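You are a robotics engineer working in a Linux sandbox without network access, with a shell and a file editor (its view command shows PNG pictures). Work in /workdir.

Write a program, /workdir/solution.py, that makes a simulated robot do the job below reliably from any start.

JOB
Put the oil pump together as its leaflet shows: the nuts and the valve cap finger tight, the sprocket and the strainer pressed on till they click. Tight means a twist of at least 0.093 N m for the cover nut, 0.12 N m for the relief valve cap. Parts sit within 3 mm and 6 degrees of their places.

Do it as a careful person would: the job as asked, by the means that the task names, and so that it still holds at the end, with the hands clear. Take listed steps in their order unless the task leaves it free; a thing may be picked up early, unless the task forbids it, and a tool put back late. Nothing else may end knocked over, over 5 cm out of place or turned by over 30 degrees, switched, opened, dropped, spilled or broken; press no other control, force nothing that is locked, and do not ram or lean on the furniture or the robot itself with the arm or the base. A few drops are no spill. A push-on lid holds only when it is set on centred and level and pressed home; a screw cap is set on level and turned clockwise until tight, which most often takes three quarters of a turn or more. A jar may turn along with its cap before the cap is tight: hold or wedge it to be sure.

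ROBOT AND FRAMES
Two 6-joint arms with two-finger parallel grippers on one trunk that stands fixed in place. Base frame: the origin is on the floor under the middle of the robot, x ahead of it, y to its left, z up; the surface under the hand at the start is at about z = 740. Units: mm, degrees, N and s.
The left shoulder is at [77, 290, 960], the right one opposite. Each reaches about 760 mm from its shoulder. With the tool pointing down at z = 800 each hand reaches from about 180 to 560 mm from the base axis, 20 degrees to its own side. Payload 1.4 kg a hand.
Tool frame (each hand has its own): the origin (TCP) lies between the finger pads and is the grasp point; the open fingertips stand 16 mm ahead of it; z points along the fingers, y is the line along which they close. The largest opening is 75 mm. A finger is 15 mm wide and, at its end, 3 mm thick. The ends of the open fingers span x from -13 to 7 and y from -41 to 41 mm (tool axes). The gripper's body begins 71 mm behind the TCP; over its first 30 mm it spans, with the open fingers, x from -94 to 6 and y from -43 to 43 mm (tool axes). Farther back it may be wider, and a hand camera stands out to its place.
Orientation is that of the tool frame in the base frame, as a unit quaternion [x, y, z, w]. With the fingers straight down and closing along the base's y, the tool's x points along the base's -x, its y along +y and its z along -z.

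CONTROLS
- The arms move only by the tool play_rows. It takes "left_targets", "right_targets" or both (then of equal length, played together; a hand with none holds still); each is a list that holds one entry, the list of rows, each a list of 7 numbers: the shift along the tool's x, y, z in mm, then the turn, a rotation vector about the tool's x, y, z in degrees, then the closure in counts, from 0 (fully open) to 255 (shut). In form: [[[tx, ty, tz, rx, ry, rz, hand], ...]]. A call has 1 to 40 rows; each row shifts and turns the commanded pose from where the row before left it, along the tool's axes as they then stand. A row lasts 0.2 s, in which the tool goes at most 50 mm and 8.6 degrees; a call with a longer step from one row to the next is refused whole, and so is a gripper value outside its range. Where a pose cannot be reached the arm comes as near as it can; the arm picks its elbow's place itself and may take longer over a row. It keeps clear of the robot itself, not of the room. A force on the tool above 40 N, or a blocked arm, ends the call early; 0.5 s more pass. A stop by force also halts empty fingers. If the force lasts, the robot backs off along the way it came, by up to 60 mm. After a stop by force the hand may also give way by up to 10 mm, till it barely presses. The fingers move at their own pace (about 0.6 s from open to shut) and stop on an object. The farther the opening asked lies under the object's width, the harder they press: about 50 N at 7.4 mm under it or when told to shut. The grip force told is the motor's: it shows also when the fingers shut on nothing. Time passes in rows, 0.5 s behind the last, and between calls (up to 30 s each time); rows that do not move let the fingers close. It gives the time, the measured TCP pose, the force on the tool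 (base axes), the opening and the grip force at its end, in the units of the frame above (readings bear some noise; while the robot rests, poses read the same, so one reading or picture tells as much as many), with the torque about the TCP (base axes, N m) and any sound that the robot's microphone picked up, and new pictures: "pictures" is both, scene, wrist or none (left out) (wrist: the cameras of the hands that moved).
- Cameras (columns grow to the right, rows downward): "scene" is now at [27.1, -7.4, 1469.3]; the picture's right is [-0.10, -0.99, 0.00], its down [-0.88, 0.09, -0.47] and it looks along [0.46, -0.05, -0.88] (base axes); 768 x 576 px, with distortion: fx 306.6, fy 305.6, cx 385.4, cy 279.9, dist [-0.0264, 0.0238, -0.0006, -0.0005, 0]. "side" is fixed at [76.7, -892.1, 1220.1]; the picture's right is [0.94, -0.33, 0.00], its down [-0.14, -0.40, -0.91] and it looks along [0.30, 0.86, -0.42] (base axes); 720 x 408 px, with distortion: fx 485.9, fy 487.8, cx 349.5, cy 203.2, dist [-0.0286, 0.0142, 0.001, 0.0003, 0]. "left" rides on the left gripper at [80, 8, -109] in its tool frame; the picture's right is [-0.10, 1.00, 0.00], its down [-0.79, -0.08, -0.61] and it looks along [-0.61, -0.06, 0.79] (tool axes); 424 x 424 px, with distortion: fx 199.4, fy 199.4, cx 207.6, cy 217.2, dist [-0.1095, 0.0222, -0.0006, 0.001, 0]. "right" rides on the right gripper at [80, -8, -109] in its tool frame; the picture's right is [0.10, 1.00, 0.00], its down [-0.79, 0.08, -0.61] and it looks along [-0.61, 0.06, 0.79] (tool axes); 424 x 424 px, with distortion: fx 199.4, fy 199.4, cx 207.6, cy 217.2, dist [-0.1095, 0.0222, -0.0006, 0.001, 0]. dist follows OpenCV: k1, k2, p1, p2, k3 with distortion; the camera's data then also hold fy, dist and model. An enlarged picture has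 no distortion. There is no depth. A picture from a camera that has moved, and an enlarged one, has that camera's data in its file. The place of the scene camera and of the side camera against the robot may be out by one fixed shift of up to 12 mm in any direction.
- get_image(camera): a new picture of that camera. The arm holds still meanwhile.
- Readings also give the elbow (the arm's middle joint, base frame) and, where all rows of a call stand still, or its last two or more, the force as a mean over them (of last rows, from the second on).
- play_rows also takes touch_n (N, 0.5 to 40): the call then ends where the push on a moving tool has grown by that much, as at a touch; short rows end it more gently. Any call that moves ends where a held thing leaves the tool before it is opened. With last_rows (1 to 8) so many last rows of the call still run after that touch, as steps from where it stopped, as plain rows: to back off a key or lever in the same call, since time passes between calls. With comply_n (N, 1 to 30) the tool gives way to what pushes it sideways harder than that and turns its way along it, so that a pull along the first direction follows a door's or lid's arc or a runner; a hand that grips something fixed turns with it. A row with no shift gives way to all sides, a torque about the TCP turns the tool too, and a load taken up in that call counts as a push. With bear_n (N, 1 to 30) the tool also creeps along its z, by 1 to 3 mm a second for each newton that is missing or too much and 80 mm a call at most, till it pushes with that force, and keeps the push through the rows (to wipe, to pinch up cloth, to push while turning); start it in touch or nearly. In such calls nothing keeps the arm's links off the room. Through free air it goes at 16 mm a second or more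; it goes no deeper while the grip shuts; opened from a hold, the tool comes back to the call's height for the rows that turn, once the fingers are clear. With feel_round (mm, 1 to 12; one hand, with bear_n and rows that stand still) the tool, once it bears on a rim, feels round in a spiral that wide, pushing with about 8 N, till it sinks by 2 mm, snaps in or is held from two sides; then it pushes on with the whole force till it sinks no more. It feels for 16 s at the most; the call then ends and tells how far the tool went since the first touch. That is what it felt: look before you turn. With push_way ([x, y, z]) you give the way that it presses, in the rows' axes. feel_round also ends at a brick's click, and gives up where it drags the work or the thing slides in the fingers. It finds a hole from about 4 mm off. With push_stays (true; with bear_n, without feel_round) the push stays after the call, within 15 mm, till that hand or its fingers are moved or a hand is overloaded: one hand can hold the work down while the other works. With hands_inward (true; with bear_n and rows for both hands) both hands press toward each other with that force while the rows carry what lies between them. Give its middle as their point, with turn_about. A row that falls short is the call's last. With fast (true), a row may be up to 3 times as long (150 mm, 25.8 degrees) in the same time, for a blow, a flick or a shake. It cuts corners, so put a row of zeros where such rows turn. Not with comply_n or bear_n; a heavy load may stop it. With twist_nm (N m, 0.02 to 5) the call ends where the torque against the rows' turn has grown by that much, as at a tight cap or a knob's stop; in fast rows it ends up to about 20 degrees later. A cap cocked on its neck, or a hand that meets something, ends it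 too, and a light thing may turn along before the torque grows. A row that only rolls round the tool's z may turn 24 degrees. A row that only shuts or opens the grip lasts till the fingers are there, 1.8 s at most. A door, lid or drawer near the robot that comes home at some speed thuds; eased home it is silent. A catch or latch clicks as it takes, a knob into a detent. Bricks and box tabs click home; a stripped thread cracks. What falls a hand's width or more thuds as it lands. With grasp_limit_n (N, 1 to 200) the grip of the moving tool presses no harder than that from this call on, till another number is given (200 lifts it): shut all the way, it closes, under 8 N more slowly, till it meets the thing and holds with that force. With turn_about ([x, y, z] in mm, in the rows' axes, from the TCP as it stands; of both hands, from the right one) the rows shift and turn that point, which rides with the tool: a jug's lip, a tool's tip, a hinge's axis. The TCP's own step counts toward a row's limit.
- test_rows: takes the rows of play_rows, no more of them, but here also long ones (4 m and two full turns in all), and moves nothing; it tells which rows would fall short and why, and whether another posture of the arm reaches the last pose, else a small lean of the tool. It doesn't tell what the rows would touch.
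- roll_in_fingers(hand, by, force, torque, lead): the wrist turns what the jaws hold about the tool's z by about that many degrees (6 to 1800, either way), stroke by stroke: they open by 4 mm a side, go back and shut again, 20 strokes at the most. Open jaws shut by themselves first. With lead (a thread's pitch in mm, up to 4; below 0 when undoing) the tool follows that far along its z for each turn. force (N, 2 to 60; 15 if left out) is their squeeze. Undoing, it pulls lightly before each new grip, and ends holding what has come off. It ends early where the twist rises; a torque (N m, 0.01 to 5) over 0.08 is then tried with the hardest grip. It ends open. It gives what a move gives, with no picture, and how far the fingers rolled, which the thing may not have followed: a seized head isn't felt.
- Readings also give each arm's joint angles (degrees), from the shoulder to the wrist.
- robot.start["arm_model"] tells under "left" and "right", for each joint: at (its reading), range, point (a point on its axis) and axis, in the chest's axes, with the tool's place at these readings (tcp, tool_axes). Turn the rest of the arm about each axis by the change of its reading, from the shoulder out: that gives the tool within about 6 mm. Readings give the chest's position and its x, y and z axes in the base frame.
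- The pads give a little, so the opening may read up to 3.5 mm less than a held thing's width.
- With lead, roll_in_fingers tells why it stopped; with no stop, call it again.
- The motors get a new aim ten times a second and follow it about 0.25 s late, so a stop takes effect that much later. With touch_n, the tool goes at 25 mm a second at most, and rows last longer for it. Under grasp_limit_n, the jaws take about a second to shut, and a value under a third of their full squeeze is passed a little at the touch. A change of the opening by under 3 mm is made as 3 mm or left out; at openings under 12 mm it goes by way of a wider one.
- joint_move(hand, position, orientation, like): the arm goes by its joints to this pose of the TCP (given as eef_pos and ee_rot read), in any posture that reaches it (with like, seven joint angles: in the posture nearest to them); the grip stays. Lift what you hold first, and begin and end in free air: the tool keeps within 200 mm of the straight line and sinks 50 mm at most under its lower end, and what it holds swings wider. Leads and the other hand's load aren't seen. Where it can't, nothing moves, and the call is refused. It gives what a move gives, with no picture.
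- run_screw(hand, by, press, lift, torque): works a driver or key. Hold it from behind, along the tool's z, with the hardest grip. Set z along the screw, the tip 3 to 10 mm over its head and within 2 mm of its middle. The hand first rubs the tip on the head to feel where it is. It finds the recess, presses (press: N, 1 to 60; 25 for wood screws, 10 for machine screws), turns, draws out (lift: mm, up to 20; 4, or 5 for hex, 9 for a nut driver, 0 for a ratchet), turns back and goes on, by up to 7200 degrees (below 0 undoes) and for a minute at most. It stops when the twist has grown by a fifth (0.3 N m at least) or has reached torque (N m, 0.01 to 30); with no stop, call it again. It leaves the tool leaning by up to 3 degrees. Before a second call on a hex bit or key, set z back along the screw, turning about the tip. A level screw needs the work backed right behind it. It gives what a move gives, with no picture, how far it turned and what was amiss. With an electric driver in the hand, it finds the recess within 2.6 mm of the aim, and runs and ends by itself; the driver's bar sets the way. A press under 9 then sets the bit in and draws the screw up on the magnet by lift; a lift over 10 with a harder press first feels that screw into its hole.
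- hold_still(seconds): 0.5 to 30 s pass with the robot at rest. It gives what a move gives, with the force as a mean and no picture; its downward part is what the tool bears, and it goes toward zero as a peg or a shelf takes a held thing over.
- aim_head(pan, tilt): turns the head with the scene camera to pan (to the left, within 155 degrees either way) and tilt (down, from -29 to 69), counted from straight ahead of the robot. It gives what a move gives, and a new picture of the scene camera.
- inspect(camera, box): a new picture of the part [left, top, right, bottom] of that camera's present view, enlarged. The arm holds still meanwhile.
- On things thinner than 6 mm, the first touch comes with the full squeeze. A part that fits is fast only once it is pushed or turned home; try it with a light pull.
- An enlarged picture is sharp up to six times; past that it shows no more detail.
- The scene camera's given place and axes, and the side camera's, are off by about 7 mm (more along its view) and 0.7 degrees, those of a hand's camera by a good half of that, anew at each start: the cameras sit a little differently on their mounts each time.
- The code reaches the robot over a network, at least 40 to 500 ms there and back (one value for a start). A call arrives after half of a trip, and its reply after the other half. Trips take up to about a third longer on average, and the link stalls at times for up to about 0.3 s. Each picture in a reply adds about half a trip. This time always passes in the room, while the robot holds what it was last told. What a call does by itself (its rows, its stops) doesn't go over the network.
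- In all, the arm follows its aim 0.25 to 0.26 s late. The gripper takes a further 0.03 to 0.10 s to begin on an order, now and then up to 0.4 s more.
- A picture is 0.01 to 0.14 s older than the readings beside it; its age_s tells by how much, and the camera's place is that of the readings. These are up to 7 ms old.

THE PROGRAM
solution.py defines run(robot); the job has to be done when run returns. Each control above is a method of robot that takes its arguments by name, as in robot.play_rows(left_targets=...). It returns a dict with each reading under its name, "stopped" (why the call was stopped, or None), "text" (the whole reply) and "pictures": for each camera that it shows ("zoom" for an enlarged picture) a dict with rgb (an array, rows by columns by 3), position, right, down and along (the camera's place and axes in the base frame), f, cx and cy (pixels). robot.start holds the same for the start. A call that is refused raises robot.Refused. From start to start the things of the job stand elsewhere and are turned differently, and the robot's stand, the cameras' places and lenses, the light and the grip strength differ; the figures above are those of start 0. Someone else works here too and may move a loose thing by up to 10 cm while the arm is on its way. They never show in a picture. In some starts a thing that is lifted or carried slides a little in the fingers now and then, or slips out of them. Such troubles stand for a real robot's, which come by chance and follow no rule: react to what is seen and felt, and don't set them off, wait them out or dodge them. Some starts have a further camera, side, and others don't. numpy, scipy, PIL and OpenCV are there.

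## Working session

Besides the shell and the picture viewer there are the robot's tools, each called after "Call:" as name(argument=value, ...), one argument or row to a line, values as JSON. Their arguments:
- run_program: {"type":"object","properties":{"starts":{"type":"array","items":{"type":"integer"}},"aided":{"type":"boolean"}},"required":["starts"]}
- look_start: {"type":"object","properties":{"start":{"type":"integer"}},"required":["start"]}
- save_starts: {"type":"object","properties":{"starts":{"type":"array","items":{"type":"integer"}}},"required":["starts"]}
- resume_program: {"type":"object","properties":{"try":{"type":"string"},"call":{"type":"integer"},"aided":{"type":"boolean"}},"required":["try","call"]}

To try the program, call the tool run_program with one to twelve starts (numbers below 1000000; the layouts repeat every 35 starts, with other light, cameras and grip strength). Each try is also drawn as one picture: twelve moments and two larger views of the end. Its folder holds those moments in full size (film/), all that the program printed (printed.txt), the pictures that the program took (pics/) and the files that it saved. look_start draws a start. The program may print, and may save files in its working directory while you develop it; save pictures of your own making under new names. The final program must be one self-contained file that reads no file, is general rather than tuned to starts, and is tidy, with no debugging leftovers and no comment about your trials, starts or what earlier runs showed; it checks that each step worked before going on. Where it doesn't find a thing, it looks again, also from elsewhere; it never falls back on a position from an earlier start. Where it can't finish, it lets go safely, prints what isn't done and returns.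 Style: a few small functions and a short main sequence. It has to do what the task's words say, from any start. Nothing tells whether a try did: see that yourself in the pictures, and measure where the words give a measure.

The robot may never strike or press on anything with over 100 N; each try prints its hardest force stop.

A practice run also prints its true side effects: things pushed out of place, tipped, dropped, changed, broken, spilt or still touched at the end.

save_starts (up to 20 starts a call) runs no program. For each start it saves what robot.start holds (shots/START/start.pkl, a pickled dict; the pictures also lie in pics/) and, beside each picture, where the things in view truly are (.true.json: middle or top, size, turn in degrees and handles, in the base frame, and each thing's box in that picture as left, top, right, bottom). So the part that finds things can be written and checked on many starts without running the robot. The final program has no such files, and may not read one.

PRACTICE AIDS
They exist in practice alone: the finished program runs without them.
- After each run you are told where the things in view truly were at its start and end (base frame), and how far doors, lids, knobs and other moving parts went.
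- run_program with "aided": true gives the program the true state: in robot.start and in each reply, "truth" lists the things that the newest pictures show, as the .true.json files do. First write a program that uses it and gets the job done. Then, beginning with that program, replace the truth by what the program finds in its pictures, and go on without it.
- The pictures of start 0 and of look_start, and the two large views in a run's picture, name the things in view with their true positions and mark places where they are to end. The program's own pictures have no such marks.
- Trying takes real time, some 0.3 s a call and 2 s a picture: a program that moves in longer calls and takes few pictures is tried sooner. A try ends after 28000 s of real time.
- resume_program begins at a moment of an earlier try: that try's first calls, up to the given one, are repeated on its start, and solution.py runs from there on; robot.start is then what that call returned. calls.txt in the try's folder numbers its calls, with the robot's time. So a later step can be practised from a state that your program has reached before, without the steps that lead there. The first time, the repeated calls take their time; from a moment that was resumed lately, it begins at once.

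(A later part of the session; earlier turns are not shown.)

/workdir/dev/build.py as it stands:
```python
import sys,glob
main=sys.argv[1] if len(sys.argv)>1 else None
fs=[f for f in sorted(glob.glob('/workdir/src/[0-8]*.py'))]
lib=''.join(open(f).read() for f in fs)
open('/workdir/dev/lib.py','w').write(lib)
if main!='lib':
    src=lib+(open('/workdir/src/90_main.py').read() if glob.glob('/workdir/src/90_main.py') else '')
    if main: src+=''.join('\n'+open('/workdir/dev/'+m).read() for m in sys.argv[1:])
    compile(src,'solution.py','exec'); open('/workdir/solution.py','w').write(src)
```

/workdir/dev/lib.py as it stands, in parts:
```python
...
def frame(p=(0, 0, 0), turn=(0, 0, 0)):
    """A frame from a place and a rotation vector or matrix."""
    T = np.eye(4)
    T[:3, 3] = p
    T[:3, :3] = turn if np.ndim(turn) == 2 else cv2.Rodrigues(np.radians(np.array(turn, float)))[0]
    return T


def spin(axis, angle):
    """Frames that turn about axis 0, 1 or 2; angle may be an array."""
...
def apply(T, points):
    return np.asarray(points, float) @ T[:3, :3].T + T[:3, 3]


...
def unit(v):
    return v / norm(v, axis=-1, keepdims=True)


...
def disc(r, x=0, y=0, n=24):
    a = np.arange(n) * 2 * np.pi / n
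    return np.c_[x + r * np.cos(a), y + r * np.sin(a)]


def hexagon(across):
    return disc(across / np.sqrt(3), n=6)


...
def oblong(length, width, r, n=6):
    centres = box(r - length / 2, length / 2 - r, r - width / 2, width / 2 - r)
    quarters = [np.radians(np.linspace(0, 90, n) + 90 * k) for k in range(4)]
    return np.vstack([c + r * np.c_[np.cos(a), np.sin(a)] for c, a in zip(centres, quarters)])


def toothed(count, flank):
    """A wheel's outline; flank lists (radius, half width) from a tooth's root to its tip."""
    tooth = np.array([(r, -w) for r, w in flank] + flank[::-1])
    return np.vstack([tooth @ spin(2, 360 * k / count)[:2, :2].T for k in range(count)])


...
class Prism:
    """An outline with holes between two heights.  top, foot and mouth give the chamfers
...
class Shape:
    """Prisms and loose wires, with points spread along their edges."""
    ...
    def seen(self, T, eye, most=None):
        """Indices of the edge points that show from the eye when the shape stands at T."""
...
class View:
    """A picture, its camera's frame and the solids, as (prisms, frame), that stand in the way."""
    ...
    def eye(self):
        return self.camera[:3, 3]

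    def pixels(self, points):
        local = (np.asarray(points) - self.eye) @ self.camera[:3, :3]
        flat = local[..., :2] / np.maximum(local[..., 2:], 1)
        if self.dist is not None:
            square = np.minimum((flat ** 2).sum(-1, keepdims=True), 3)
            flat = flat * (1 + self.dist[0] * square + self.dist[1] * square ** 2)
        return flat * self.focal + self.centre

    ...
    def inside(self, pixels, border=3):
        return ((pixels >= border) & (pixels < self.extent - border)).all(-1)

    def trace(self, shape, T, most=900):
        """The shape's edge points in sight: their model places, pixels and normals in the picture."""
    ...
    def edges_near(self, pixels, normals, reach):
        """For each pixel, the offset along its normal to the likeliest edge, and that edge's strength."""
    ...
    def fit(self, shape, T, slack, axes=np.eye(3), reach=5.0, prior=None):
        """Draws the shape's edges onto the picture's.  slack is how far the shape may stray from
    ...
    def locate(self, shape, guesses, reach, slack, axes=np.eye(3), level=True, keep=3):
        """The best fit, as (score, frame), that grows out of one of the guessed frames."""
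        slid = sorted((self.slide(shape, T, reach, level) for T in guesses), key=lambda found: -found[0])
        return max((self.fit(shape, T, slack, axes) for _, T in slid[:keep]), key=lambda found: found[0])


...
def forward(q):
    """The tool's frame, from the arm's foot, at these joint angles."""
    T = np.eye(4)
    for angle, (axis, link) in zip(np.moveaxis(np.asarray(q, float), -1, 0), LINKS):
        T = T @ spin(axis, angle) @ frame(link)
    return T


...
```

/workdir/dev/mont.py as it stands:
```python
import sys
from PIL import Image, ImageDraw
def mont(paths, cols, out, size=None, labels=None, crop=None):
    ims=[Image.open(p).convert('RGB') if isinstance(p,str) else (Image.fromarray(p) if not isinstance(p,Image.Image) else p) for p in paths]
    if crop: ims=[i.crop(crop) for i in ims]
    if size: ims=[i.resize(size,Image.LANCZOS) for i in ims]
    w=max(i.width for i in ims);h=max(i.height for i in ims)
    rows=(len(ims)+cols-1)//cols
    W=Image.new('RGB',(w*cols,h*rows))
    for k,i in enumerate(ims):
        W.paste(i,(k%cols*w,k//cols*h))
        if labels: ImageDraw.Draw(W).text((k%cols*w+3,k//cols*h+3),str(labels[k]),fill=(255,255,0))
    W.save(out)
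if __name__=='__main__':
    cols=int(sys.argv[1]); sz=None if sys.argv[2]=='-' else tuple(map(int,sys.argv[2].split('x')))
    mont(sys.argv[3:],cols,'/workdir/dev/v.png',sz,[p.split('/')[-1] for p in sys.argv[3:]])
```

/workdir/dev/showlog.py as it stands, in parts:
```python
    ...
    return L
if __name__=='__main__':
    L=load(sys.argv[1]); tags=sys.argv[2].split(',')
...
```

Call:
run_program(
  starts=[0,1,6,8,9,10,11,12,13,16,28,31],
  aided=true,
)

```text
start 0: the program ran to its end; ended at 159 s after 86 calls; force stops 0; side effects: none; picture: runs/008_start0/film.png
truly, at the start (base frame, mm): oil pump body middle [487.0, -41.0, 776.0], turned -34.0 degrees; drive gear middle [630.0, 237.0, 782.0], turned 123.0 degrees; idler gear middle [416.0, 391.0, 753.0], turned -116.0 degrees; pump cover middle [265.0, 141.0, 755.0], turned 175.0 degrees; relief plunger middle [500.0, -483.0, 751.0], turned -18.0 degrees; relief spring middle [326.0, -28.0, 754.0], turned 151.0 degrees; cover nut middle [305.0, -247.0, 746.0], turned 133.0 degrees; cover nut middle [379.0, -333.0, 746.0], turned 5.0 degrees; cover nut middle [420.0, -456.0, 746.0], turned 2.0 degrees; drive sprocket middle [359.0, 264.0, 750.0], turned -179.0 degrees; relief valve cap middle [314.0, -443.0, 749.0], turned 179.0 degrees; pickup strainer middle [577.0, -209.0, 757.0], turned 86.0 degrees; gear board middle [487.0, 260.0, 749.0], turned -90.0 degrees; valve board middle [477.0, -320.0, 752.0], turned -90.0 degrees
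truly, at the end (base frame, mm): oil pump body middle [487.0, -41.0, 776.0], turned -34.0 degrees; drive gear middle [630.0, 237.0, 782.0], turned 123.0 degrees; idler gear middle [416.0, 391.0, 753.0], turned -116.0 degrees; pump cover middle [265.0, 141.0, 755.0], turned 175.0 degrees; relief plunger middle [500.0, -483.0, 751.0], turned -18.0 degrees; relief spring middle [326.0, -28.0, 754.0], turned 151.0 degrees; cover nut middle [305.0, -247.0, 746.0], turned 133.0 degrees; cover nut middle [379.0, -333.0, 746.0], turned 5.0 degrees; cover nut middle [420.0, -456.0, 746.0], turned 2.0 degrees; drive sprocket middle [359.0, 264.0, 750.0], turned -179.0 degrees; relief valve cap middle [314.0, -443.0, 749.0], turned 179.0 degrees; pickup strainer middle [577.0, -209.0, 757.0], turned 86.0 degrees; valve board middle [477.0, -320.0, 752.0], turned -90.0 degrees; gear board middle [487.0, 260.0, 749.0], turned -90.0 degrees

start 1: the program ran to its end; ended at 149 s after 92 calls; force stops 0; side effects: none; picture: runs/008_start1/film.png
truly, at the start (base frame, mm): oil pump body middle [484.0, -22.0, 776.0], turned -88.0 degrees; drive gear middle [682.0, 306.0, 782.0], turned -144.0 degrees; idler gear middle [299.0, 303.0, 753.0], turned -85.0 degrees; pump cover middle [291.0, 98.0, 755.0], turned -107.0 degrees; relief plunger middle [351.0, -145.0, 751.0], turned 111.0 degrees; relief spring middle [319.0, -96.0, 754.0], turned 36.0 degrees; cover nut middle [357.0, -33.0, 746.0], turned 51.0 degrees; cover nut middle [605.0, -490.0, 746.0], turned 54.0 degrees; cover nut middle [309.0, -45.0, 746.0], turned -83.0 degrees; drive sprocket middle [535.0, 230.0, 759.0], turned 137.0 degrees; relief valve cap middle [535.0, -360.0,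 749.0], turned -29.0 degrees; pickup strainer middle [267.0, -391.0, 757.0], turned -98.0 degrees; gear board middle [439.0, 308.0, 749.0], turned -71.0 degrees; valve board middle [477.0, -320.0, 752.0], turned -90.0 degrees; oil pump leaflet middle [741.0, -58.0, 873.0], turned -93.0 degrees
truly, at the end (base frame, mm): oil pump body middle [484.0, -22.0, 776.0], turned -88.0 degrees; drive gear middle [682.0, 306.0, 782.0], turned -144.0 degrees; idler gear middle [299.0, 303.0, 753.0], turned -85.0 degrees; pump cover middle [291.0, 98.0, 755.0], turned -107.0 degrees; relief plunger middle [351.0, -145.0, 751.0], turned 111.0 degrees; relief spring middle [319.0, -96.0, 754.0], turned 36.0 degrees; cover nut middle [357.0, -33.0, 746.0], turned 51.0 degrees; cover nut middle [605.0, -490.0, 746.0], turned 54.0 degrees; cover nut middle [309.0, -45.0, 746.0], turned -83.0 degrees; drive sprocket middle [535.0, 230.0, 759.0], turned 137.0 degrees; relief valve cap middle [535.0, -360.0, 749.0], turned -29.0 degrees; pickup strainer middle [267.0, -391.0, 757.0], turned -98.0 degrees; gear board middle [439.0, 308.0, 749.0], turned -71.0 degrees; valve board middle [477.0, -320.0, 752.0], turned -90.0 degrees

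start 6: the program ran to its end; ended at 157 s after 86 calls; force stops 0; side effects: none; picture: runs/008_start6/film.png
truly, at the start (base frame, mm): oil pump body middle [459.0, 90.0, 776.0], turned -90.0 degrees; drive gear middle [379.0, 377.0, 782.0], turned 106.0 degrees; idler gear middle [451.0, 509.0, 753.0], turned 157.0 degrees; pump cover middle [236.0, 50.0, 755.0], turned 70.0 degrees; relief plunger middle [364.0, -362.0, 751.0], turned 167.0 degrees; relief spring middle [253.0, -337.0, 754.0], turned -56.0 degrees; cover nut middle [388.0, -74.0, 746.0], turned 13.0 degrees; cover nut middle [529.0, -135.0, 746.0], turned -111.0 degrees; cover nut middle [502.0, -70.0, 746.0], turned 77.0 degrees; drive sprocket middle [459.0, 375.0, 768.0], turned -87.0 degrees; relief valve cap middle [364.0, -280.0, 749.0], turned 65.0 degrees; pickup strainer middle [243.0, -125.0, 757.0], turned -40.0 degrees; gear board middle [493.0, 352.0, 749.0], turned -100.0 degrees; valve board middle [427.0, -220.0, 752.0], turned -90.0 degrees
truly, at the end (base frame, mm): oil pump body middle [459.0, 90.0, 776.0], turned -90.0 degrees; drive gear middle [379.0, 377.0, 782.0], turned 106.0 degrees; idler gear middle [451.0, 509.0, 753.0], turned 157.0 degrees; pump cover middle [236.0, 50.0, 755.0], turned 70.0 degrees; relief plunger middle [364.0, -362.0, 751.0], turned 167.0 degrees; relief spring middle [253.0, -337.0, 754.0], turned -56.0 degrees; cover nut middle [388.0, -74.0, 746.0], turned 13.0 degrees; cover nut middle [529.0, -135.0, 746.0], turned -111.0 degrees; cover nut middle [502.0, -70.0, 746.0], turned 77.0 degrees; drive sprocket middle [459.0, 375.0, 768.0], turned -87.0 degrees; relief valve cap middle [364.0, -280.0, 749.0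], turned 65.0 degrees; pickup strainer middle [243.0, -125.0, 757.0], turned -40.0 degrees; valve board middle [427.0, -220.0, 752.0], turned -90.0 degrees; gear board middle [493.0, 352.0, 749.0], turned -100.0 degrees

start 8: the program ran to its end; ended at 158 s after 92 calls; force stops 0; side effects: none; picture: runs/008_start8/film.png
truly, at the start (base frame, mm): oil pump body middle [402.0, 15.0, 776.0], turned -159.0 degrees; drive gear middle [255.0, 308.0, 782.0], turned -55.0 degrees; idler gear middle [335.0, 221.0, 753.0], turned 18.0 degrees; pump cover middle [215.0, 196.0, 755.0], turned 176.0 degrees; relief plunger middle [315.0, -332.0, 748.0], turned -92.0 degrees; relief spring middle [289.0, -199.0, 754.0], turned -145.0 degrees; cover nut middle [227.0, -92.0, 746.0], turned -60.0 degrees; cover nut middle [566.0, -65.0, 746.0], turned 155.0 degrees; cover nut middle [349.0, -192.0, 746.0], turned -25.0 degrees; drive sprocket middle [396.0, 404.0, 750.0], turned 29.0 degrees; relief valve cap middle [222.0, -372.0, 749.0], turned -174.0 degrees; pickup strainer middle [424.0, -166.0, 757.0], turned 63.0 degrees; valve board middle [383.0, -359.0, 752.0], turned -81.0 degrees; gear board middle [424.0, 256.0, 749.0], turned -88.0 degrees
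truly, at the end (base frame, mm): oil pump body middle [402.0, 15.0, 776.0], turned -159.0 degrees; drive gear middle [255.0, 308.0, 782.0], turned -55.0 degrees; idler gear middle [335.0, 221.0, 753.0], turned 18.0 degrees; pump cover middle [215.0, 196.0, 755.0], turned 176.0 degrees; relief plunger middle [315.0, -332.0, 748.0], turned -92.0 degrees; relief spring middle [289.0, -199.0, 754.0], turned -145.0 degrees; cover nut middle [227.0, -92.0, 746.0], turned -60.0 degrees; cover nut middle [566.0, -65.0, 746.0], turned 155.0 degrees; cover nut middle [349.0, -192.0, 746.0], turned -25.0 degrees; drive sprocket middle [396.0, 404.0, 750.0], turned 29.0 degrees; relief valve cap middle [222.0, -372.0, 749.0], turned -174.0 degrees; pickup strainer middle [424.0, -166.0, 757.0], turned 63.0 degrees; valve board middle [383.0, -359.0, 752.0], turned -81.0 degrees; gear board middle [424.0, 256.0, 749.0], turned -88.0 degrees

start 9: the program ran to its end; ended at 161 s after 92 calls; force stops 0; side effects: none; picture: runs/008_start9/film.png
truly, at the start (base frame, mm): oil pump body middle [384.0, -52.0, 776.0], turned 174.0 degrees; drive gear middle [371.0, 319.0, 790.0], turned -81.0 degrees; idler gear middle [507.0, 299.0, 753.0], turned 106.0 degrees; pump cover middle [235.0, 158.0, 755.0], turned 93.0 degrees; relief plunger middle [417.0, -164.0, 751.0], turned 86.0 degrees; relief spring middle [230.0, -293.0, 754.0], turned -15.0 degrees; cover nut middle [432.0, -453.0, 746.0], turned -92.0 degrees; cover nut middle [351.0, -279.0, 746.0], turned 50.0 degrees; cover nut middle [309.0, -470.0, 746.0], turned 64.0 degrees; drive sprocket middle [531.0, 75.0, 750.0], turned 12.0 degrees; relief valve cap middle [557.0, -273.0,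 753.0], turned -100.0 degrees; pickup strainer middle [237.0, -467.0, 757.0], turned -132.0 degrees; valve board middle [498.0, -306.0, 752.0], turned -97.0 degrees; gear board middle [382.0, 249.0, 749.0], turned -81.0 degrees; oil pump leaflet middle [711.0, -178.0, 873.0], turned -94.0 degrees
truly, at the end (base frame, mm): oil pump body middle [384.0, -52.0, 776.0], turned 174.0 degrees; drive gear middle [371.0, 319.0, 790.0], turned -81.0 degrees; idler gear middle [507.0, 299.0, 753.0], turned 106.0 degrees; pump cover middle [235.0, 158.0, 755.0], turned 93.0 degrees; relief plunger middle [417.0, -164.0, 751.0], turned 86.0 degrees; relief spring middle [230.0, -293.0, 754.0], turned -15.0 degrees; cover nut middle [432.0, -453.0, 746.0], turned -92.0 degrees; cover nut middle [351.0, -279.0, 746.0], turned 50.0 degrees; cover nut middle [309.0, -470.0, 746.0], turned 64.0 degrees; drive sprocket middle [531.0, 75.0, 750.0], turned 12.0 degrees; relief valve cap middle [557.0, -273.0, 753.0], turned -100.0 degrees; pickup strainer middle [237.0, -467.0, 757.0], turned -132.0 degrees; gear board middle [382.0, 249.0, 749.0], turned -81.0 degrees; valve board middle [498.0, -306.0, 752.0], turned -97.0 degrees

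start 10: the program ran to its end; ended at 151 s after 86 calls; force stops 0; side effects: none; picture: runs/008_start10/film.png
truly, at the start (base frame, mm): oil pump body middle [536.0, -79.0, 776.0], turned 0.0 degrees; drive gear middle [673.0, 479.0, 782.0], turned 14.0 degrees; idler gear middle [547.0, 118.0, 753.0], turned -132.0 degrees; pump cover middle [431.0, 132.0, 755.0], turned 85.0 degrees; relief plunger middle [686.0, -192.0, 751.0], turned -112.0 degrees; relief spring middle [426.0, -171.0, 754.0], turned -130.0 degrees; cover nut middle [366.0, -55.0, 746.0], turned -155.0 degrees; cover nut middle [608.0, -428.0, 746.0], turned 96.0 degrees; cover nut middle [415.0, -235.0, 746.0], turned -117.0 degrees; drive sprocket middle [418.0, 385.0, 750.0], turned -22.0 degrees; relief valve cap middle [508.0, -236.0, 749.0], turned 57.0 degrees; pickup strainer middle [449.0, -310.0, 757.0], turned -49.0 degrees; valve board middle [577.0, -270.0, 752.0], turned -90.0 degrees; gear board middle [587.0, 310.0, 749.0], turned -90.0 degrees
truly, at the end (base frame, mm): oil pump body middle [536.0, -79.0, 776.0], turned 0.0 degrees; drive gear middle [673.0, 479.0, 782.0], turned 14.0 degrees; idler gear middle [547.0, 118.0, 753.0], turned -132.0 degrees; pump cover middle [431.0, 132.0, 755.0], turned 85.0 degrees; relief plunger middle [686.0, -192.0, 751.0], turned -112.0 degrees; relief spring middle [426.0, -171.0, 754.0], turned -130.0 degrees; cover nut middle [366.0, -55.0, 746.0], turned -155.0 degrees; cover nut middle [608.0, -428.0, 746.0], turned 96.0 degrees; cover nut middle [415.0, -235.0, 746.0], turned -117.0 degrees; drive sprocket middle [418.0, 385.0, 750.0], turned -22.0 degrees; relief valve cap middle [508.0, -236.0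, 749.0], turned 57.0 degrees; pickup strainer middle [449.0, -310.0, 757.0], turned -49.0 degrees; brake pad box right front ear middle [-24.0, -567.0, 741.0], turned to -0.0 degrees (shut 90.0, open 0.0); brake pad box inner wall middle [24.0, -680.0, 741.0], turned to 0.0 degrees (shut 90.0, open 0.0); brake pad box wall top middle [-1.0, -680.0, 741.0], turned to -0.0 degrees (shut 90.0, open 0.0); brake pad box right side middle [-121.0, -567.0, 741.0], turned to 0.0 degrees (shut 90.0, open 0.0)
truly, parts that move: brake pad box right front ear turns from 90 (shut) to 0 (open) degrees: -0 at the start, -0 to -0 on the way, -0 at the end; brake pad box inner wall turns from 90 (shut) to 0 (open) degrees: 0 at the start, 0 to 0 on the way, 0 at the end; brake pad box wall top turns from 90 (shut) to 0 (open) degrees: -0 at the start, -0 to -0 on the way, -0 at the end; brake pad box right side turns from 90 (shut) to 0 (open) degrees: 0 at the start, 0 to 0 on the way, 0 at the end

start 11: the program ran to its end; ended at 147 s after 98 calls; force stops 0; side effects: none; picture: runs/008_start11/film.png
truly, at the start (base frame, mm): oil pump body middle [543.0, 48.0, 776.0], turned 91.0 degrees; drive gear middle [741.0, 294.0, 782.0], turned -156.0 degrees; idler gear middle [477.0, 435.0, 759.0], turned 106.0 degrees; pump cover middle [382.0, 166.0, 755.0], turned 95.0 degrees; relief plunger middle [390.0, 59.0, 751.0], turned 16.0 degrees; relief spring middle [391.0, -369.0, 754.0], turned -140.0 degrees; cover nut middle [375.0, -79.0, 746.0], turned 50.0 degrees; cover nut middle [489.0, -343.0, 746.0], turned 64.0 degrees; cover nut middle [361.0, -289.0, 746.0], turned -126.0 degrees; drive sprocket middle [583.0, 487.0, 759.0],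 turned 11.0 degrees; relief valve cap middle [429.0, -60.0, 749.0], turned 81.0 degrees; pickup strainer middle [476.0, -442.0, 757.0], turned 77.0 degrees; gear board middle [559.0, 347.0, 749.0], turned -84.0 degrees; valve board middle [577.0, -270.0, 752.0], turned -90.0 degrees; brake pad box right front ear middle [-24.0, -567.0, 741.0], turned to -0.0 degrees (shut 90.0, open 0.0)
truly, at the end (base frame, mm): oil pump body middle [543.0, 48.0, 776.0], turned 91.0 degrees; drive gear middle [741.0, 294.0, 782.0], turned -156.0 degrees; idler gear middle [477.0, 435.0, 759.0], turned 106.0 degrees; pump cover middle [382.0, 166.0, 755.0], turned 95.0 degrees; relief plunger middle [390.0, 59.0, 751.0], turned 16.0 degrees; relief spring middle [391.0, -369.0, 754.0], turned -140.0 degrees; cover nut middle [375.0, -79.0, 746.0], turned 50.0 degrees; cover nut middle [489.0, -343.0, 746.0], turned 64.0 degrees; cover nut middle [361.0, -289.0, 746.0], turned -126.0 degrees; drive sprocket middle [583.0, 487.0, 759.0], turned 11.0 degrees; relief valve cap middle [429.0, -60.0, 749.0], turned 81.0 degrees; pickup strainer middle [476.0, -442.0, 757.0], turned 77.0 degrees; brake pad box right front ear middle [-24.0, -567.0, 741.0], turned to -0.0 degrees (shut 90.0, open 0.0); brake pad box inner wall middle [24.0, -680.0, 741.0], turned to 0.0 degrees (shut 90.0, open 0.0); brake pad box wall top middle [-1.0, -680.0, 741.0], turned to -0.0 degrees (shut 90.0, open 0.0); brake pad box right side middle [-121.0, -567.0, 741.0], turned to 0.0 degrees (shut 90.0, open 0.0)
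truly, parts that move: brake pad box right front ear turns from 90 (shut) to 0 (open) degrees: -0 at the start, -0 to -0 on the way, -0 at the end; brake pad box inner wall turns from 90 (shut) to 0 (open) degrees: 0 at the start, 0 to 0 on the way, 0 at the end; brake pad box wall top turns from 90 (shut) to 0 (open) degrees: -0 at the start, -0 to -0 on the way, -0 at the end; brake pad box right side turns from 90 (shut) to 0 (open) degrees: 0 at the start, 0 to 0 on the way, 0 at the end

start 12: the program ran to its end; ended at 165 s after 92 calls; force stops 0; side effects: none; picture: runs/008_start12/film.png
truly, at the start (base frame, mm): oil pump body middle [401.0, -53.0, 776.0], turned 89.0 degrees; drive gear middle [528.0, 256.0, 759.0], turned -92.0 degrees; idler gear middle [570.0, -45.0, 753.0], turned 94.0 degrees; pump cover middle [426.0, 213.0, 755.0], turned 131.0 degrees; relief plunger middle [673.0, -451.0, 751.0], turned -92.0 degrees; relief spring middle [442.0, -360.0, 754.0], turned 81.0 degrees; cover nut middle [355.0, -362.0, 746.0], turned -58.0 degrees; cover nut middle [462.0, -456.0, 746.0], turned 35.0 degrees; cover nut middle [478.0, -247.0, 746.0], turned 162.0 degrees; drive sprocket middle [591.0, 371.0, 750.0], turned -3.0 degrees; relief valve cap middle [400.0, -394.0, 749.0], turned 84.0 degrees; pickup strainer middle [689.0, -110.0, 757.0], turned 28.0 degrees; valve board middle [577.0, -370.0, 752.0], turned -90.0 degrees; gear board middle [653.0, 181.0, 749.0], turned -81.0 degrees; brake pad box right front ear middle [-24.0, -667.0, 741.0], turned to -0.0 degrees (shut 90.0, open 0.0)
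truly, at the end (base frame, mm): oil pump body middle [401.0, -53.0, 776.0], turned 89.0 degrees; drive gear middle [528.0, 256.0, 759.0], turned -92.0 degrees; idler gear middle [570.0, -45.0, 753.0], turned 94.0 degrees; pump cover middle [426.0, 213.0, 755.0], turned 131.0 degrees; relief plunger middle [673.0, -451.0, 751.0], turned -92.0 degrees; relief spring middle [442.0, -360.0, 754.0], turned 81.0 degrees; cover nut middle [355.0, -362.0, 746.0], turned -58.0 degrees; cover nut middle [462.0, -456.0, 746.0], turned 35.0 degrees; cover nut middle [478.0, -247.0, 746.0], turned 162.0 degrees; drive sprocket middle [591.0, 371.0, 750.0], turned -3.0 degrees; relief valve cap middle [400.0, -394.0, 749.0], turned 84.0 degrees; pickup strainer middle [689.0, -110.0, 757.0], turned 28.0 degrees; brake pad box right front ear middle [-24.0, -667.0, 741.0], turned to -0.0 degrees (shut 90.0, open 0.0)
truly, parts that move: brake pad box right front ear turns from 90 (shut) to 0 (open) degrees: -0 at the start, -0 to -0 on the way, -0 at the end

start 13: the program ran to its end; ended at 184 s after 92 calls; force stops 0; side effects: none; picture: runs/008_start13/film.png
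truly, at the start (base frame, mm): oil pump body middle [340.0, 59.0, 776.0], turned 44.0 degrees; drive gear middle [563.0, 297.0, 782.0], turned -161.0 degrees; idler gear middle [380.0, 231.0, 753.0], turned 4.0 degrees; pump cover middle [330.0, 397.0, 755.0], turned 41.0 degrees; relief plunger middle [275.0, -320.0, 751.0], turned 95.0 degrees; relief spring middle [575.0, 118.0, 754.0], turned 1.0 degrees; cover nut middle [528.0, -46.0, 746.0], turned 23.0 degrees; cover nut middle [564.0, -123.0, 746.0], turned 64.0 degrees; cover nut middle [370.0, -149.0, 746.0], turned 126.0 degrees; drive sprocket middle [457.0, 250.0, 761.0], turned 83.0 degrees; relief valve cap middle [579.0, 81.0, 749.0], turned -72.0 degrees; pickup strainer middle [440.0, -339.0, 757.0], turned -148.0 degrees; gear board middle [466.0, 376.0, 749.0], turned -89.0 degrees; valve board middle [464.0, -214.0, 752.0], turned -75.0 degrees
truly, at the end (base frame, mm): oil pump body middle [340.0, 59.0, 776.0], turned 44.0 degrees; drive gear middle [563.0, 297.0, 782.0], turned -161.0 degrees; idler gear middle [380.0, 231.0, 753.0], turned 4.0 degrees; pump cover middle [330.0, 397.0, 755.0], turned 41.0 degrees; relief plunger middle [275.0, -320.0, 751.0], turned 95.0 degrees; relief spring middle [575.0, 118.0, 754.0], turned 1.0 degrees; cover nut middle [528.0, -46.0, 746.0], turned 23.0 degrees; cover nut middle [564.0, -123.0, 746.0], turned 64.0 degrees; cover nut middle [370.0, -149.0, 746.0], turned 126.0 degrees; drive sprocket middle [457.0, 250.0, 761.0], turned 83.0 degrees; relief valve cap middle [579.0, 81.0, 749.0], turned -72.0 degrees; pickup strainer middle [440.0, -339.0, 757.0], turned -148.0 degrees; gear board middle [466.0, 376.0, 749.0], turned -89.0 degrees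; brake pad box right front ear middle [-124.0, -517.0, 741.0], turned to -0.0 degrees (shut 90.0, open 0.0); valve board middle [464.0, -214.0, 752.0], turned -75.0 degrees; brake pad box inner wall middle [-76.0, -630.0, 741.0], turned to 0.0 degrees (shut 90.0, open 0.0)
truly, parts that move: brake pad box right front ear turns from 90 (shut) to 0 (open) degrees: -0 at the start, -0 to -0 on the way, -0 at the end; brake pad box inner wall turns from 90 (shut) to 0 (open) degrees: 0 at the start, 0 to 0 on the way, 0 at the end

start 16: the program ran to its end; ended at 132 s after 80 calls; force stops 0; side effects: none; picture: runs/008_start16/film.png
truly, at the start (base frame, mm): oil pump body middle [514.0, -159.0, 776.0], turned -4.0 degrees; drive gear middle [521.0, -19.0, 782.0], turned -15.0 degrees; idler gear middle [723.0, 96.0, 753.0], turned 5.0 degrees; pump cover middle [475.0, 242.0, 755.0], turned -31.0 degrees; relief plunger middle [508.0, -482.0, 751.0], turned 165.0 degrees; relief spring middle [704.0, -167.0, 754.0], turned -102.0 degrees; cover nut middle [639.0, -61.0, 746.0], turned -9.0 degrees; cover nut middle [732.0, -287.0, 746.0], turned -127.0 degrees; cover nut middle [492.0, -304.0, 746.0], turned 171.0 degrees; drive sprocket middle [429.0, 25.0, 750.0], turned 2.0 degrees; relief valve cap middle [570.0, -356.0, 749.0], turned -45.0 degrees; pickup strainer middle [408.0, -343.0, 757.0], turned -126.0 degrees; brake pad box right front ear middle [26.0, -667.0, 741.0], turned to -0.0 degrees (shut 90.0, open 0.0); gear board middle [637.0, 210.0, 749.0], turned -90.0 degrees; brake pad box inner wall middle [74.0, -780.0, 741.0], turned to 0.0 degrees (shut 90.0, open 0.0)
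truly, at the end (base frame, mm): oil pump body middle [514.0, -159.0, 776.0], turned -4.0 degrees; drive gear middle [521.0, -19.0, 782.0], turned -15.0 degrees; idler gear middle [723.0, 96.0, 753.0], turned 5.0 degrees; pump cover middle [475.0, 242.0, 755.0], turned -31.0 degrees; relief plunger middle [508.0, -482.0, 751.0], turned 165.0 degrees; relief spring middle [704.0, -167.0, 754.0], turned -102.0 degrees; cover nut middle [639.0, -61.0, 746.0], turned -9.0 degrees; cover nut middle [732.0, -287.0, 746.0], turned -127.0 degrees; cover nut middle [492.0, -304.0, 746.0], turned 171.0 degrees; drive sprocket middle [429.0, 25.0, 750.0], turned 2.0 degrees; relief valve cap middle [570.0, -356.0, 749.0], turned -45.0 degrees; pickup strainer middle [408.0, -343.0, 757.0], turned -126.0 degrees; brake pad box right front ear middle [26.0, -667.0, 741.0], turned to -0.0 degrees (shut 90.0, open 0.0)
truly, parts that move: brake pad box right front ear turns from 90 (shut) to 0 (open) degrees: -0 at the start, -0 to -0 on the way, -0 at the end; brake pad box inner wall turns from 90 (shut) to 0 (open) degrees: 0 at the start, 0 to 0 on the way, 0 at the end

start 28: the program ran to its end; ended at 146 s after 86 calls; force stops 0; side effects: none; picture: runs/008_start28/film.png
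truly, at the start (base frame, mm): oil pump body middle [491.0, -49.0, 776.0], turned -93.0 degrees; drive gear middle [437.0, 193.0, 782.0], turned 67.0 degrees; idler gear middle [385.0, 110.0, 753.0], turned 71.0 degrees; pump cover middle [337.0, -57.0, 755.0], turned -91.0 degrees; relief plunger middle [622.0, -183.0, 751.0], turned -121.0 degrees; relief spring middle [600.0, -238.0, 754.0], turned -26.0 degrees; cover nut middle [412.0, -507.0, 746.0], turned 80.0 degrees; cover nut middle [406.0, -413.0, 746.0], turned -98.0 degrees; cover nut middle [603.0, -330.0, 746.0], turned -92.0 degrees; drive sprocket middle [387.0, 324.0, 750.0], turned 8.0 degrees; relief valve cap middle [310.0, -305.0, 749.0], turned 96.0 degrees; pickup strainer middle [577.0, -425.0, 774.0], turned -110.0 degrees; valve board middle [527.0, -347.0, 752.0], turned -86.0 degrees; gear board middle [537.0, 260.0, 749.0], turned -90.0 degrees
truly, at the end (base frame, mm): oil pump body middle [491.0, -49.0, 776.0], turned -93.0 degrees; drive gear middle [437.0, 193.0, 782.0], turned 67.0 degrees; idler gear middle [385.0, 110.0, 753.0], turned 71.0 degrees; pump cover middle [337.0, -57.0, 755.0], turned -91.0 degrees; relief plunger middle [622.0, -183.0, 751.0], turned -121.0 degrees; relief spring middle [600.0, -238.0, 754.0], turned -26.0 degrees; cover nut middle [412.0, -507.0, 746.0], turned 80.0 degrees; cover nut middle [406.0, -413.0, 746.0], turned -98.0 degrees; cover nut middle [603.0, -330.0, 746.0], turned -92.0 degrees; drive sprocket middle [387.0, 324.0, 750.0], turned 8.0 degrees; relief valve cap middle [310.0, -305.0, 749.0], turned 96.0 degrees; pickup strainer middle [577.0, -425.0, 774.0], turned -110.0 degrees; brake pad box right front ear middle [-74.0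, -617.0, 741.0], turned to -0.0 degrees (shut 90.0, open 0.0)
truly, parts that move: brake pad box right front ear turns from 90 (shut) to 0 (open) degrees: -0 at the start, -0 to -0 on the way, -0 at the end

start 31: the program ran to its end; ended at 211 s after 104 calls; force stops 0; side effects: none; picture: runs/008_start31/film.png
truly, at the start (base frame, mm): oil pump body middle [298.0, -135.0, 776.0], turned -96.0 degrees; drive gear middle [482.0, 404.0, 782.0], turned 47.0 degrees; idler gear middle [476.0, 336.0, 753.0], turned -29.0 degrees; pump cover middle [296.0, 368.0, 755.0], turned -117.0 degrees; relief plunger middle [355.0, -344.0, 751.0], turned 77.0 degrees; relief spring middle [404.0, -166.0, 747.0], turned -14.0 degrees; cover nut middle [432.0, -361.0, 746.0], turned -77.0 degrees; cover nut middle [412.0, -140.0, 746.0], turned -164.0 degrees; cover nut middle [533.0, -45.0, 746.0], turned -74.0 degrees; drive sprocket middle [445.0, 163.0, 764.0], turned 3.0 degrees; relief valve cap middle [640.0, -288.0, 752.0], turned 112.0 degrees; pickup strainer middle [335.0, -456.0, 757.0], turned -145.0 degrees; gear board middle [483.0, 194.0, 749.0], turned -62.0 degrees; valve board middle [587.0, -190.0, 752.0], turned -85.0 degrees
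truly, at the end (base frame, mm): oil pump body middle [298.0, -135.0, 776.0], turned -96.0 degrees; drive gear middle [482.0, 404.0, 782.0], turned 47.0 degrees; idler gear middle [476.0, 336.0, 753.0], turned -29.0 degrees; pump cover middle [296.0, 368.0, 755.0], turned -117.0 degrees; relief plunger middle [355.0, -344.0, 751.0], turned 77.0 degrees; relief spring middle [404.0, -166.0, 747.0], turned -14.0 degrees; cover nut middle [432.0, -361.0, 746.0], turned -77.0 degrees; cover nut middle [412.0, -140.0, 746.0], turned -164.0 degrees; cover nut middle [533.0, -45.0, 746.0], turned -74.0 degrees; drive sprocket middle [445.0, 163.0, 764.0], turned 3.0 degrees; relief valve cap middle [640.0, -288.0, 752.0], turned 112.0 degrees; pickup strainer middle [335.0, -456.0, 757.0], turned -145.0 degrees; brake pad box right front ear middle [-124.0, -567.0, 741.0], turned to -0.0 degrees (shut 90.0, open 0.0)
truly, parts that move: brake pad box right front ear turns from 90 (shut) to 0 (open) degrees: -0 at the start, -0 to -0 on the way, -0 at the end
```

```bash
cd /workdir; export OPENBLAS_NUM_THREADS=1; cat > dev/ds.py <<'E'
import sys,pickle,cv2,glob,numpy as np
sys.path.insert(0,'/workdir/dev')
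from mont import mont
def paths(): return {int(p.split('start')[1].split('/')[0]):p for p in sorted(glob.glob('/workdir/runs/00[78]_start*/log.pkl'))}
def load(p,tags=None):
    if isinstance(p,int): p=paths()[p]
    L=[e for e in pickle.load(open(p,'rb')) if not tags or e['tag'] in tags]
    for e in L:
        if 'pic' in e and e['pic']['rgb'].ndim<3: e['pic']['rgb']=cv2.imdecode(e['pic']['rgb'],1)
    return L
E
cat > dev/t.py <<'E'
from ds import *
P={}
for s in paths():
    for e in load(s,['part']):
        e['start']=s;P.setdefault(e['thing']['name'],[]).append(e)
pickle.dump(P,open('/workdir/dev/parts.pkl','wb'))
print({k:len(v) for k,v in P.items()})
for k,v in P.items(): print(k,{tuple(e['thing']['size']) for e in v})
E
cd dev; python3 t.py
```

```text
{'drive gear': 18, 'cover nut': 34, 'gear board': 12, 'idler gear': 14, 'relief valve cap': 12, 'relief plunger': 18, 'pump cover': 16, 'drive sprocket': 28, 'relief spring': 14, 'pickup strainer': 6, 'valve board': 8}
drive gear {(40.0, 40.0, 83.0)}
cover nut {(16.0, 16.0, 13.0)}
gear board {(224.0, 80.0, 18.0)}
idler gear {(40.0, 40.0, 25.0)}
relief valve cap {(27.0, 27.0, 19.0)}
relief plunger {(16.0, 16.0, 22.0)}
pump cover {(116.0, 84.0, 30.0)}
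drive sprocket {(52.0, 52.0, 20.0)}
relief spring {(14.0, 14.0, 28.0)}
pickup strainer {(48.0, 48.0, 68.0)}
valve board {(230.0, 64.0, 24.0)}
```

```bash
cd /workdir/dev; export OPENBLAS_NUM_THREADS=1; cat > t.py <<'E'
from ds import *
P=pickle.load(open('parts.pkl','rb'))
def crop(e,w=260):
    im=e['pic']['rgb']; return im
E=P['drive sprocket'][:24]
mont([e['pic']['rgb'] for e in E],6,'v.png',(300,300),[f"{e['start']} {e['thing']['tilt']}" for e in E])
E
python3 t.py
```

```text
(no output)
```

View /workdir/dev/v.png

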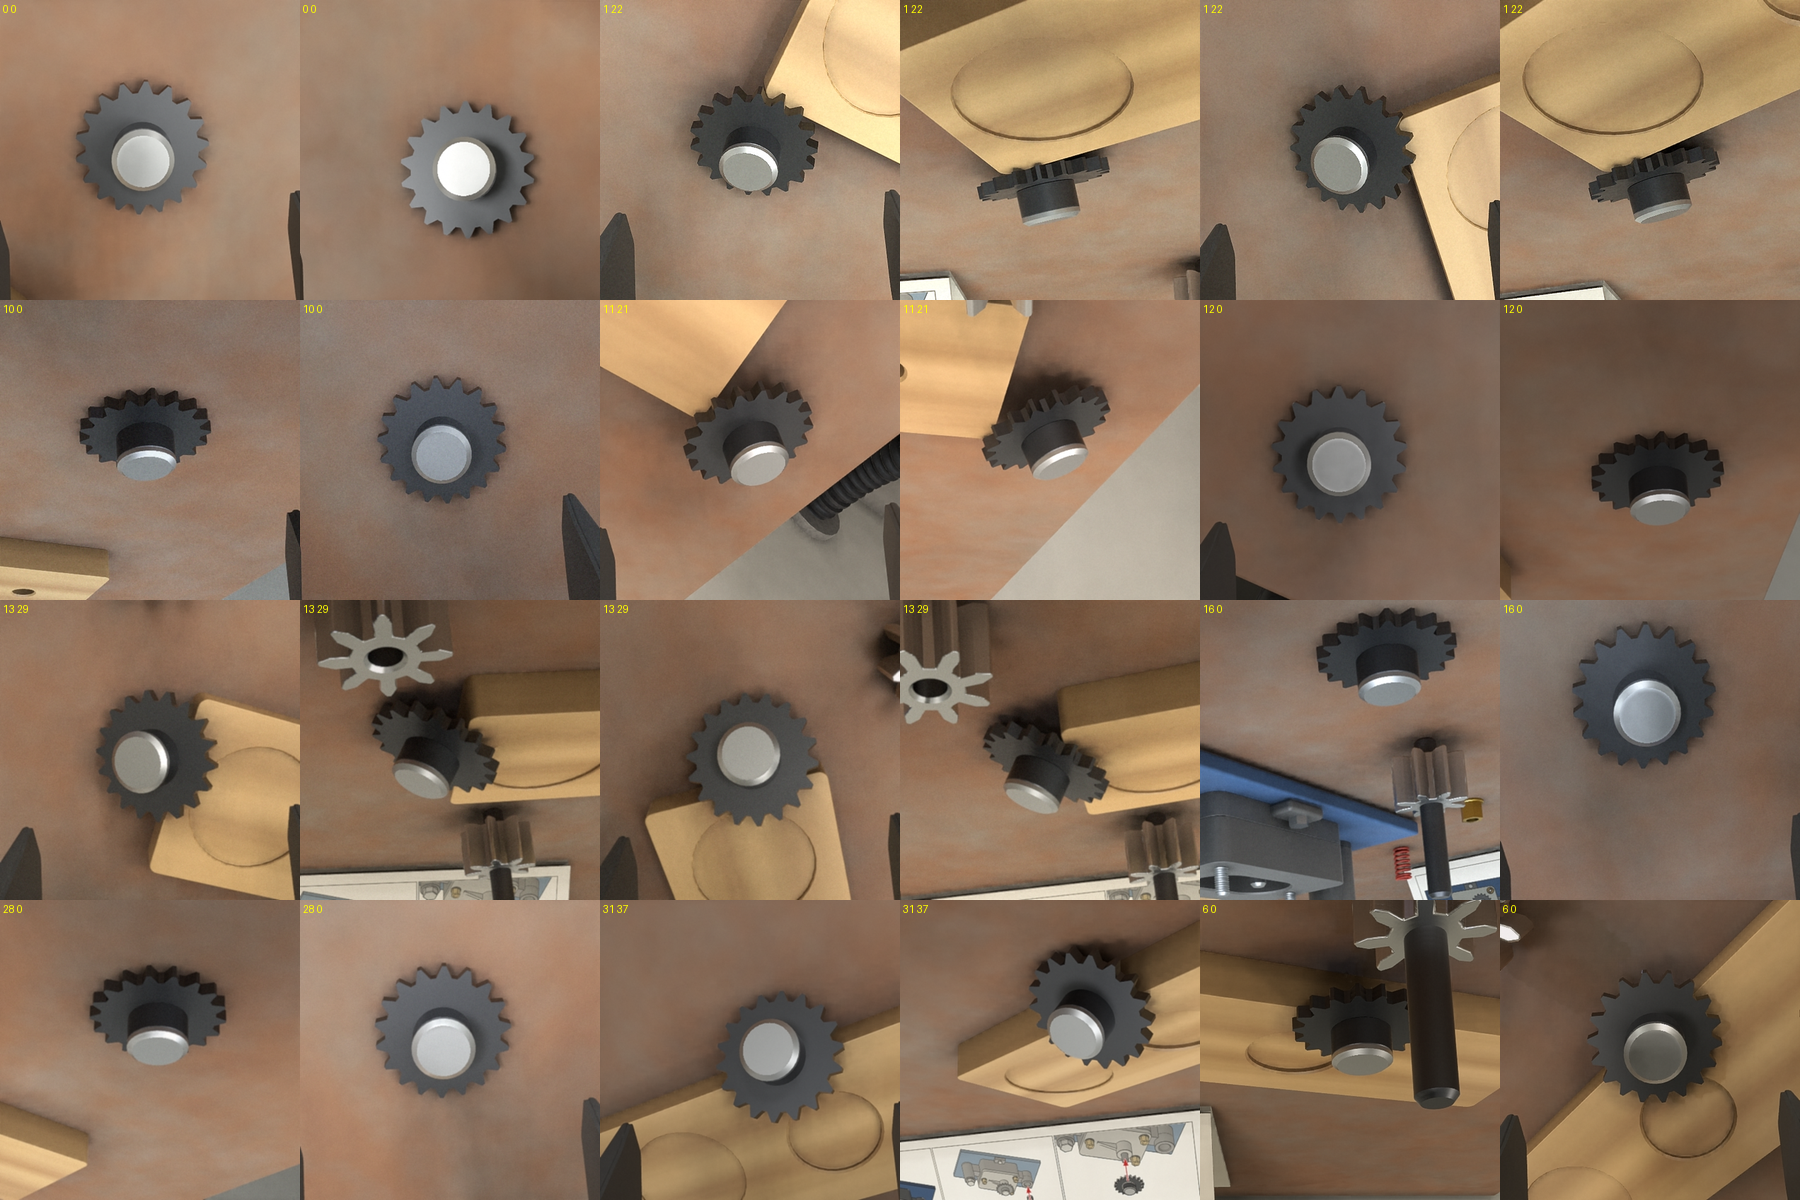

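```bash
cd /workdir/dev; export OPENBLAS_NUM_THREADS=1; python3 build.py lib; cat > geo2.py <<'E'
from lib import *
from ds import *
import time
def MOUNT(side): return frame((80.1,7.85*side,-109.2),Rotation.from_matrix(np.c_[(-.0976*side,.9952,0),(-.787,-.0772*side,-.612),(-.609,-.0597*side,.791)]).as_matrix())
def wview(e):
    side=1 if e['hand']=='left' else -1
    return View(e['pic'],frame((60,300*side,960))@forward(e['q'])@MOUNT(side))
def draw(v,items,up=2,crop=None):
    im=cv2.resize(v.rgb,None,fx=up,fy=up,interpolation=cv2.INTER_CUBIC);allp=[]
    for k,(s,T) in enumerate(items):
        _,px,n=v.trace(s,T,3000);allp.append(px)
        for p in px: cv2.circle(im,tuple(int(round(c)) for c in ((p+.5)*up-.5)*8),5,[(0,255,0),(255,0,255),(0,255,255),(255,255,0)][k%4],-1,cv2.LINE_AA,3)
    if crop:
        p=np.vstack(allp)*up
        if len(p):
            c=(p.min(0)+p.max(0))/2;h=max(np.ptp(p,axis=0))*crop/2
            im=cv2.getRectSubPix(im,(int(2*h),int(2*h)),tuple(map(float,c)))
    return im
def gearw(p): return toothed(8,[(p['r0'],p['w0']),(p['r1'],p['w1']),(p['r2'],p['w2'])])
M={}
M['idler gear']=(lambda p:Shape([Prism(0,p['h'],gearw(p),holes=[disc(p['rb'])],mouth=p['cb'])]),dict(r0=11.5,w0=2.6,r1=16,w1=2.6,r2=20,w2=.8,h=25,rb=5,cb=1.5),['h'],45)
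M['drive gear']=(lambda p:Shape([Prism(0,p['z0'],disc(p['rs']),top=None,foot=p['cs']),Prism(p['z0'],p['z1'],gearw(p)),Prism(p['z1'],p['h'],disc(p['r']),top=p['c'])]),dict(r0=11.5,w0=2.6,r1=16,w1=2.6,r2=20,w2=.8,z0=10,z1=35,h=83,rs=5.8,cs=1,r=6,c=1.5),['h','r2','r1'],45)
M['drive sprocket']=(lambda p:Shape([Prism(0,p['t'],toothed(18,[(p['r0'],p['w0']),(26,p['w1'])])),Prism(p['t'],p['z1'],disc(p['r'])),Prism(p['z1'],p['h'],disc(p['r']),top=p['c'],foot=None)]),dict(t=5,r0=22,w0=2.5,w1=.7,r=12,z1=17,h=19.5,c=1.5),[],20)
M['cover nut']=(lambda p:Shape([Prism(0,p['t'],disc(8)),Prism(p['t'],p['h'],hexagon(p['af']),holes=[disc(p['rb'])])],step=.8),dict(t=1.5,h=13,af=13,rb=4.1),[],60)
M['relief plunger']=(lambda p:Shape([Prism(0,22,disc(p['r']),top=p['c'])],step=.8),dict(r=7.9,c=.3),[],0)
M['relief valve cap']=(lambda p:Shape([Prism(0,p['z0'],disc(p['rs']),top=None),Prism(p['z0'],p['z1'],disc(13.5)),Prism(p['z1'],p['h'],hexagon(p['af']))],step=1),dict(z0=6,rs=7.9,z1=8.5,h=19,af=22),[],60)
M['pump cover']=(lambda p:Shape([Prism(0,p['t'],oblong(116,84,p['rc']),holes=[disc(p['rh'],p['x0'],0),disc(p['rh'],p['x1'],p['y1']),disc(p['rh'],p['x1'],-p['y1'])]),Prism(p['t'],p['h'],disc(p['r'],p['bx']),holes=[disc(p['rb'],p['bx'])])],step=2),dict(t=8,rc=10,rh=4.5,x0=47,x1=-46,y1=30,h=30,r=13,bx=-16,rb=6.3),[],360)
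def init(name,e,shape):
    t=e['thing'];v=wview(e);h=t['size'][2];per=M[name][3]
    T=frame(t['centre'])@spin(2,t['yaw'])
    G=[T@spin(2,a)@frame((0,0,-h/2)) for a in (np.arange(0,per,per/8) if 0<per<360 else [0])]
    if t['tilt']: G=[frame(t['centre'])@spin(2,az)@spin(1,t['tilt'])@spin(2,a)@frame((0,0,-h/2)) for az in range(0,360,15) for a in (np.arange(0,per,per/4) if 0<per<360 else [0])]
    G=[g if k==1 else frame((v.eye-t['centre'])*(1-k))@g for g in G for k in (.94,1,1.06)]
    return (v,*v.locate(shape,G,45,(15,15,15,6,6,10),level=False,keep=5))
def refine(make,p,fixed,obs,its=8,reach=2.0):
    keys=[k for k in p if k not in fixed]
    for it in range(its):
        s=make(p);H=np.zeros((len(keys),)*2);g=np.zeros(len(keys));sc=[]
        alt=[]
        for k in keys:
            s2=make({**p,k:p[k]+1e-4});alt.append((s2.points-s.points)/1e-4 if len(s2.points)==len(s.points) else np.zeros_like(s.points))
        for o in obs:
            v=o[0];o[1],o[2]=v.fit(s,o[2],(15,15,15,6,6,10),reach=2.5);T=o[2];sc.append(o[1])
            k=s.seen(T,v.eye);P=apply(T,s.points[k]);px=v.pixels(P);k=k[v.inside(px)];P=apply(T,s.points[k]);px=v.pixels(P)
            al=v.pixels(P+.1*s.tangents[k]@T[:3,:3].T)-px;n=unit(al[:,::-1]*(1,-1)+1e-12)
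            off,st=v.edges_near(px,n,reach*(1.5 if it<its//2 else 1))
            J=np.stack([((v.pixels(P+.01*d[k]@T[:3,:3].T)-px)*n).sum(1)/.01 for d in alt],1)
            c=apply(T,s.middle)
            K=np.stack([((v.pixels(apply(frame(c)@frame(.01*x[:3],.01*x[3:])@frame(-c),P))-px)*n).sum(1)/.01 for x in np.eye(6)],1)
            w=st/(1+(off/(1.5 if it<its//2 else .8))**2)**1.5
            KK=K.T*w@K+np.diag(1/np.array([15,15,15,6,6,10.])**2);KJ=K.T*w@J
            H+=J.T*w@J-KJ.T@np.linalg.solve(KK,KJ);g+=J.T@(w*off)-KJ.T@np.linalg.solve(KK,K.T@(w*off))
        d=np.linalg.solve(H+np.eye(len(keys))*3,g)
        for k,x in zip(keys,d): p[k]+=float(np.clip(1.3*x,-.7,.7))
    sd=np.sqrt(np.diag(np.linalg.inv(H+np.eye(len(keys))*.1)))
    print({k:(round(p[k],2),round(float(x),2)) for k,x in zip(keys,sd)},np.round(sc,2))
    return p
if __name__=='__main__':
    P=pickle.load(open('parts.pkl','rb'));ims=[];lab=[]
    for name in sys.argv[1].split(','):
        name=[k for k in M if name in k][0]
        make,p,fixed,per=M[name];s=make(p);t0=time.time()
        obs=[list(init(name,e,s)) for e in P[name][:20]];print(name,time.time()-t0,np.round([o[1] for o in obs],2))
        good=[o for o in obs if o[1]>.6*max(x[1] for x in obs)]
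        p=refine(make,p,fixed,good,12);s=make(p)
        for o in good[:int(sys.argv[2])]: ims.append(draw(o[0],[(s,o[2])],3,1.15));lab.append(round(o[1],2))
    mont(ims,4,'v.png',(400,400),lab)
E
python3 geo2.py idler,'drive gear',sprocket 4
```

```text
idler gear 1.9563570022583008 [0.51 0.43 0.41 0.44 0.62 0.49 0.5  0.53 0.63 0.55 0.44 0.43 0.52 0.49]
{'r0': (10.55, 0.02), 'w0': (2.44, 0.02), 'r1': (16.16, 0.06), 'w1': (2.67, 0.02), 'r2': (19.79, 0.03), 'w2': (0.95, 0.01), 'rb': (5.33, 0.02), 'cb': (1.22, 0.02)} [0.67 0.58 0.57 0.61 0.66 0.59 0.6  0.69 0.66 0.69 0.61 0.61 0.57 0.6 ]
drive gear 3.2835049629211426 [0.35 0.58 0.57 0.56 0.59 0.66 0.55 0.52 0.56 0.61 0.49 0.52 0.68 0.57
 0.48 0.53 0.45 0.6 ]
{'r0': (10.72, 0.03), 'w0': (2.46, 0.03), 'w1': (2.74, 0.02), 'w2': (0.9, 0.02), 'z0': (10.51, 0.08), 'z1': (35.7, 0.06), 'rs': (5.96, 0.07), 'cs': (1.1, 0.12), 'r': (5.99, 0.01), 'c': (1.3, 0.04)} [0.6  0.7  0.64 0.68 0.74 0.64 0.5  0.51 0.61 0.55 0.61 0.61 0.62 0.5
 0.56 0.43 0.66]
drive sprocket 5.126274347305298 [0.56 0.58 0.6  0.53 0.61 0.54 0.56 0.56 0.55 0.52 0.46 0.57 0.54 0.46
 0.51 0.47 0.53 0.53 0.51 0.52]
{'t': (4.81, 0.02), 'r0': (21.84, 0.02), 'w0': (2.79, 0.01), 'w1': (0.73, 0.01), 'r': (11.53, 0.01), 'z1': (17.18, 0.03), 'h': (18.89, 0.03), 'c': (1.79, 0.02)} [0.72 0.75 0.8  0.7  0.78 0.78 0.79 0.73 0.8  0.75 0.45 0.8  0.67 0.7
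 0.67 0.71 0.79 0.72 0.76 0.71]
```

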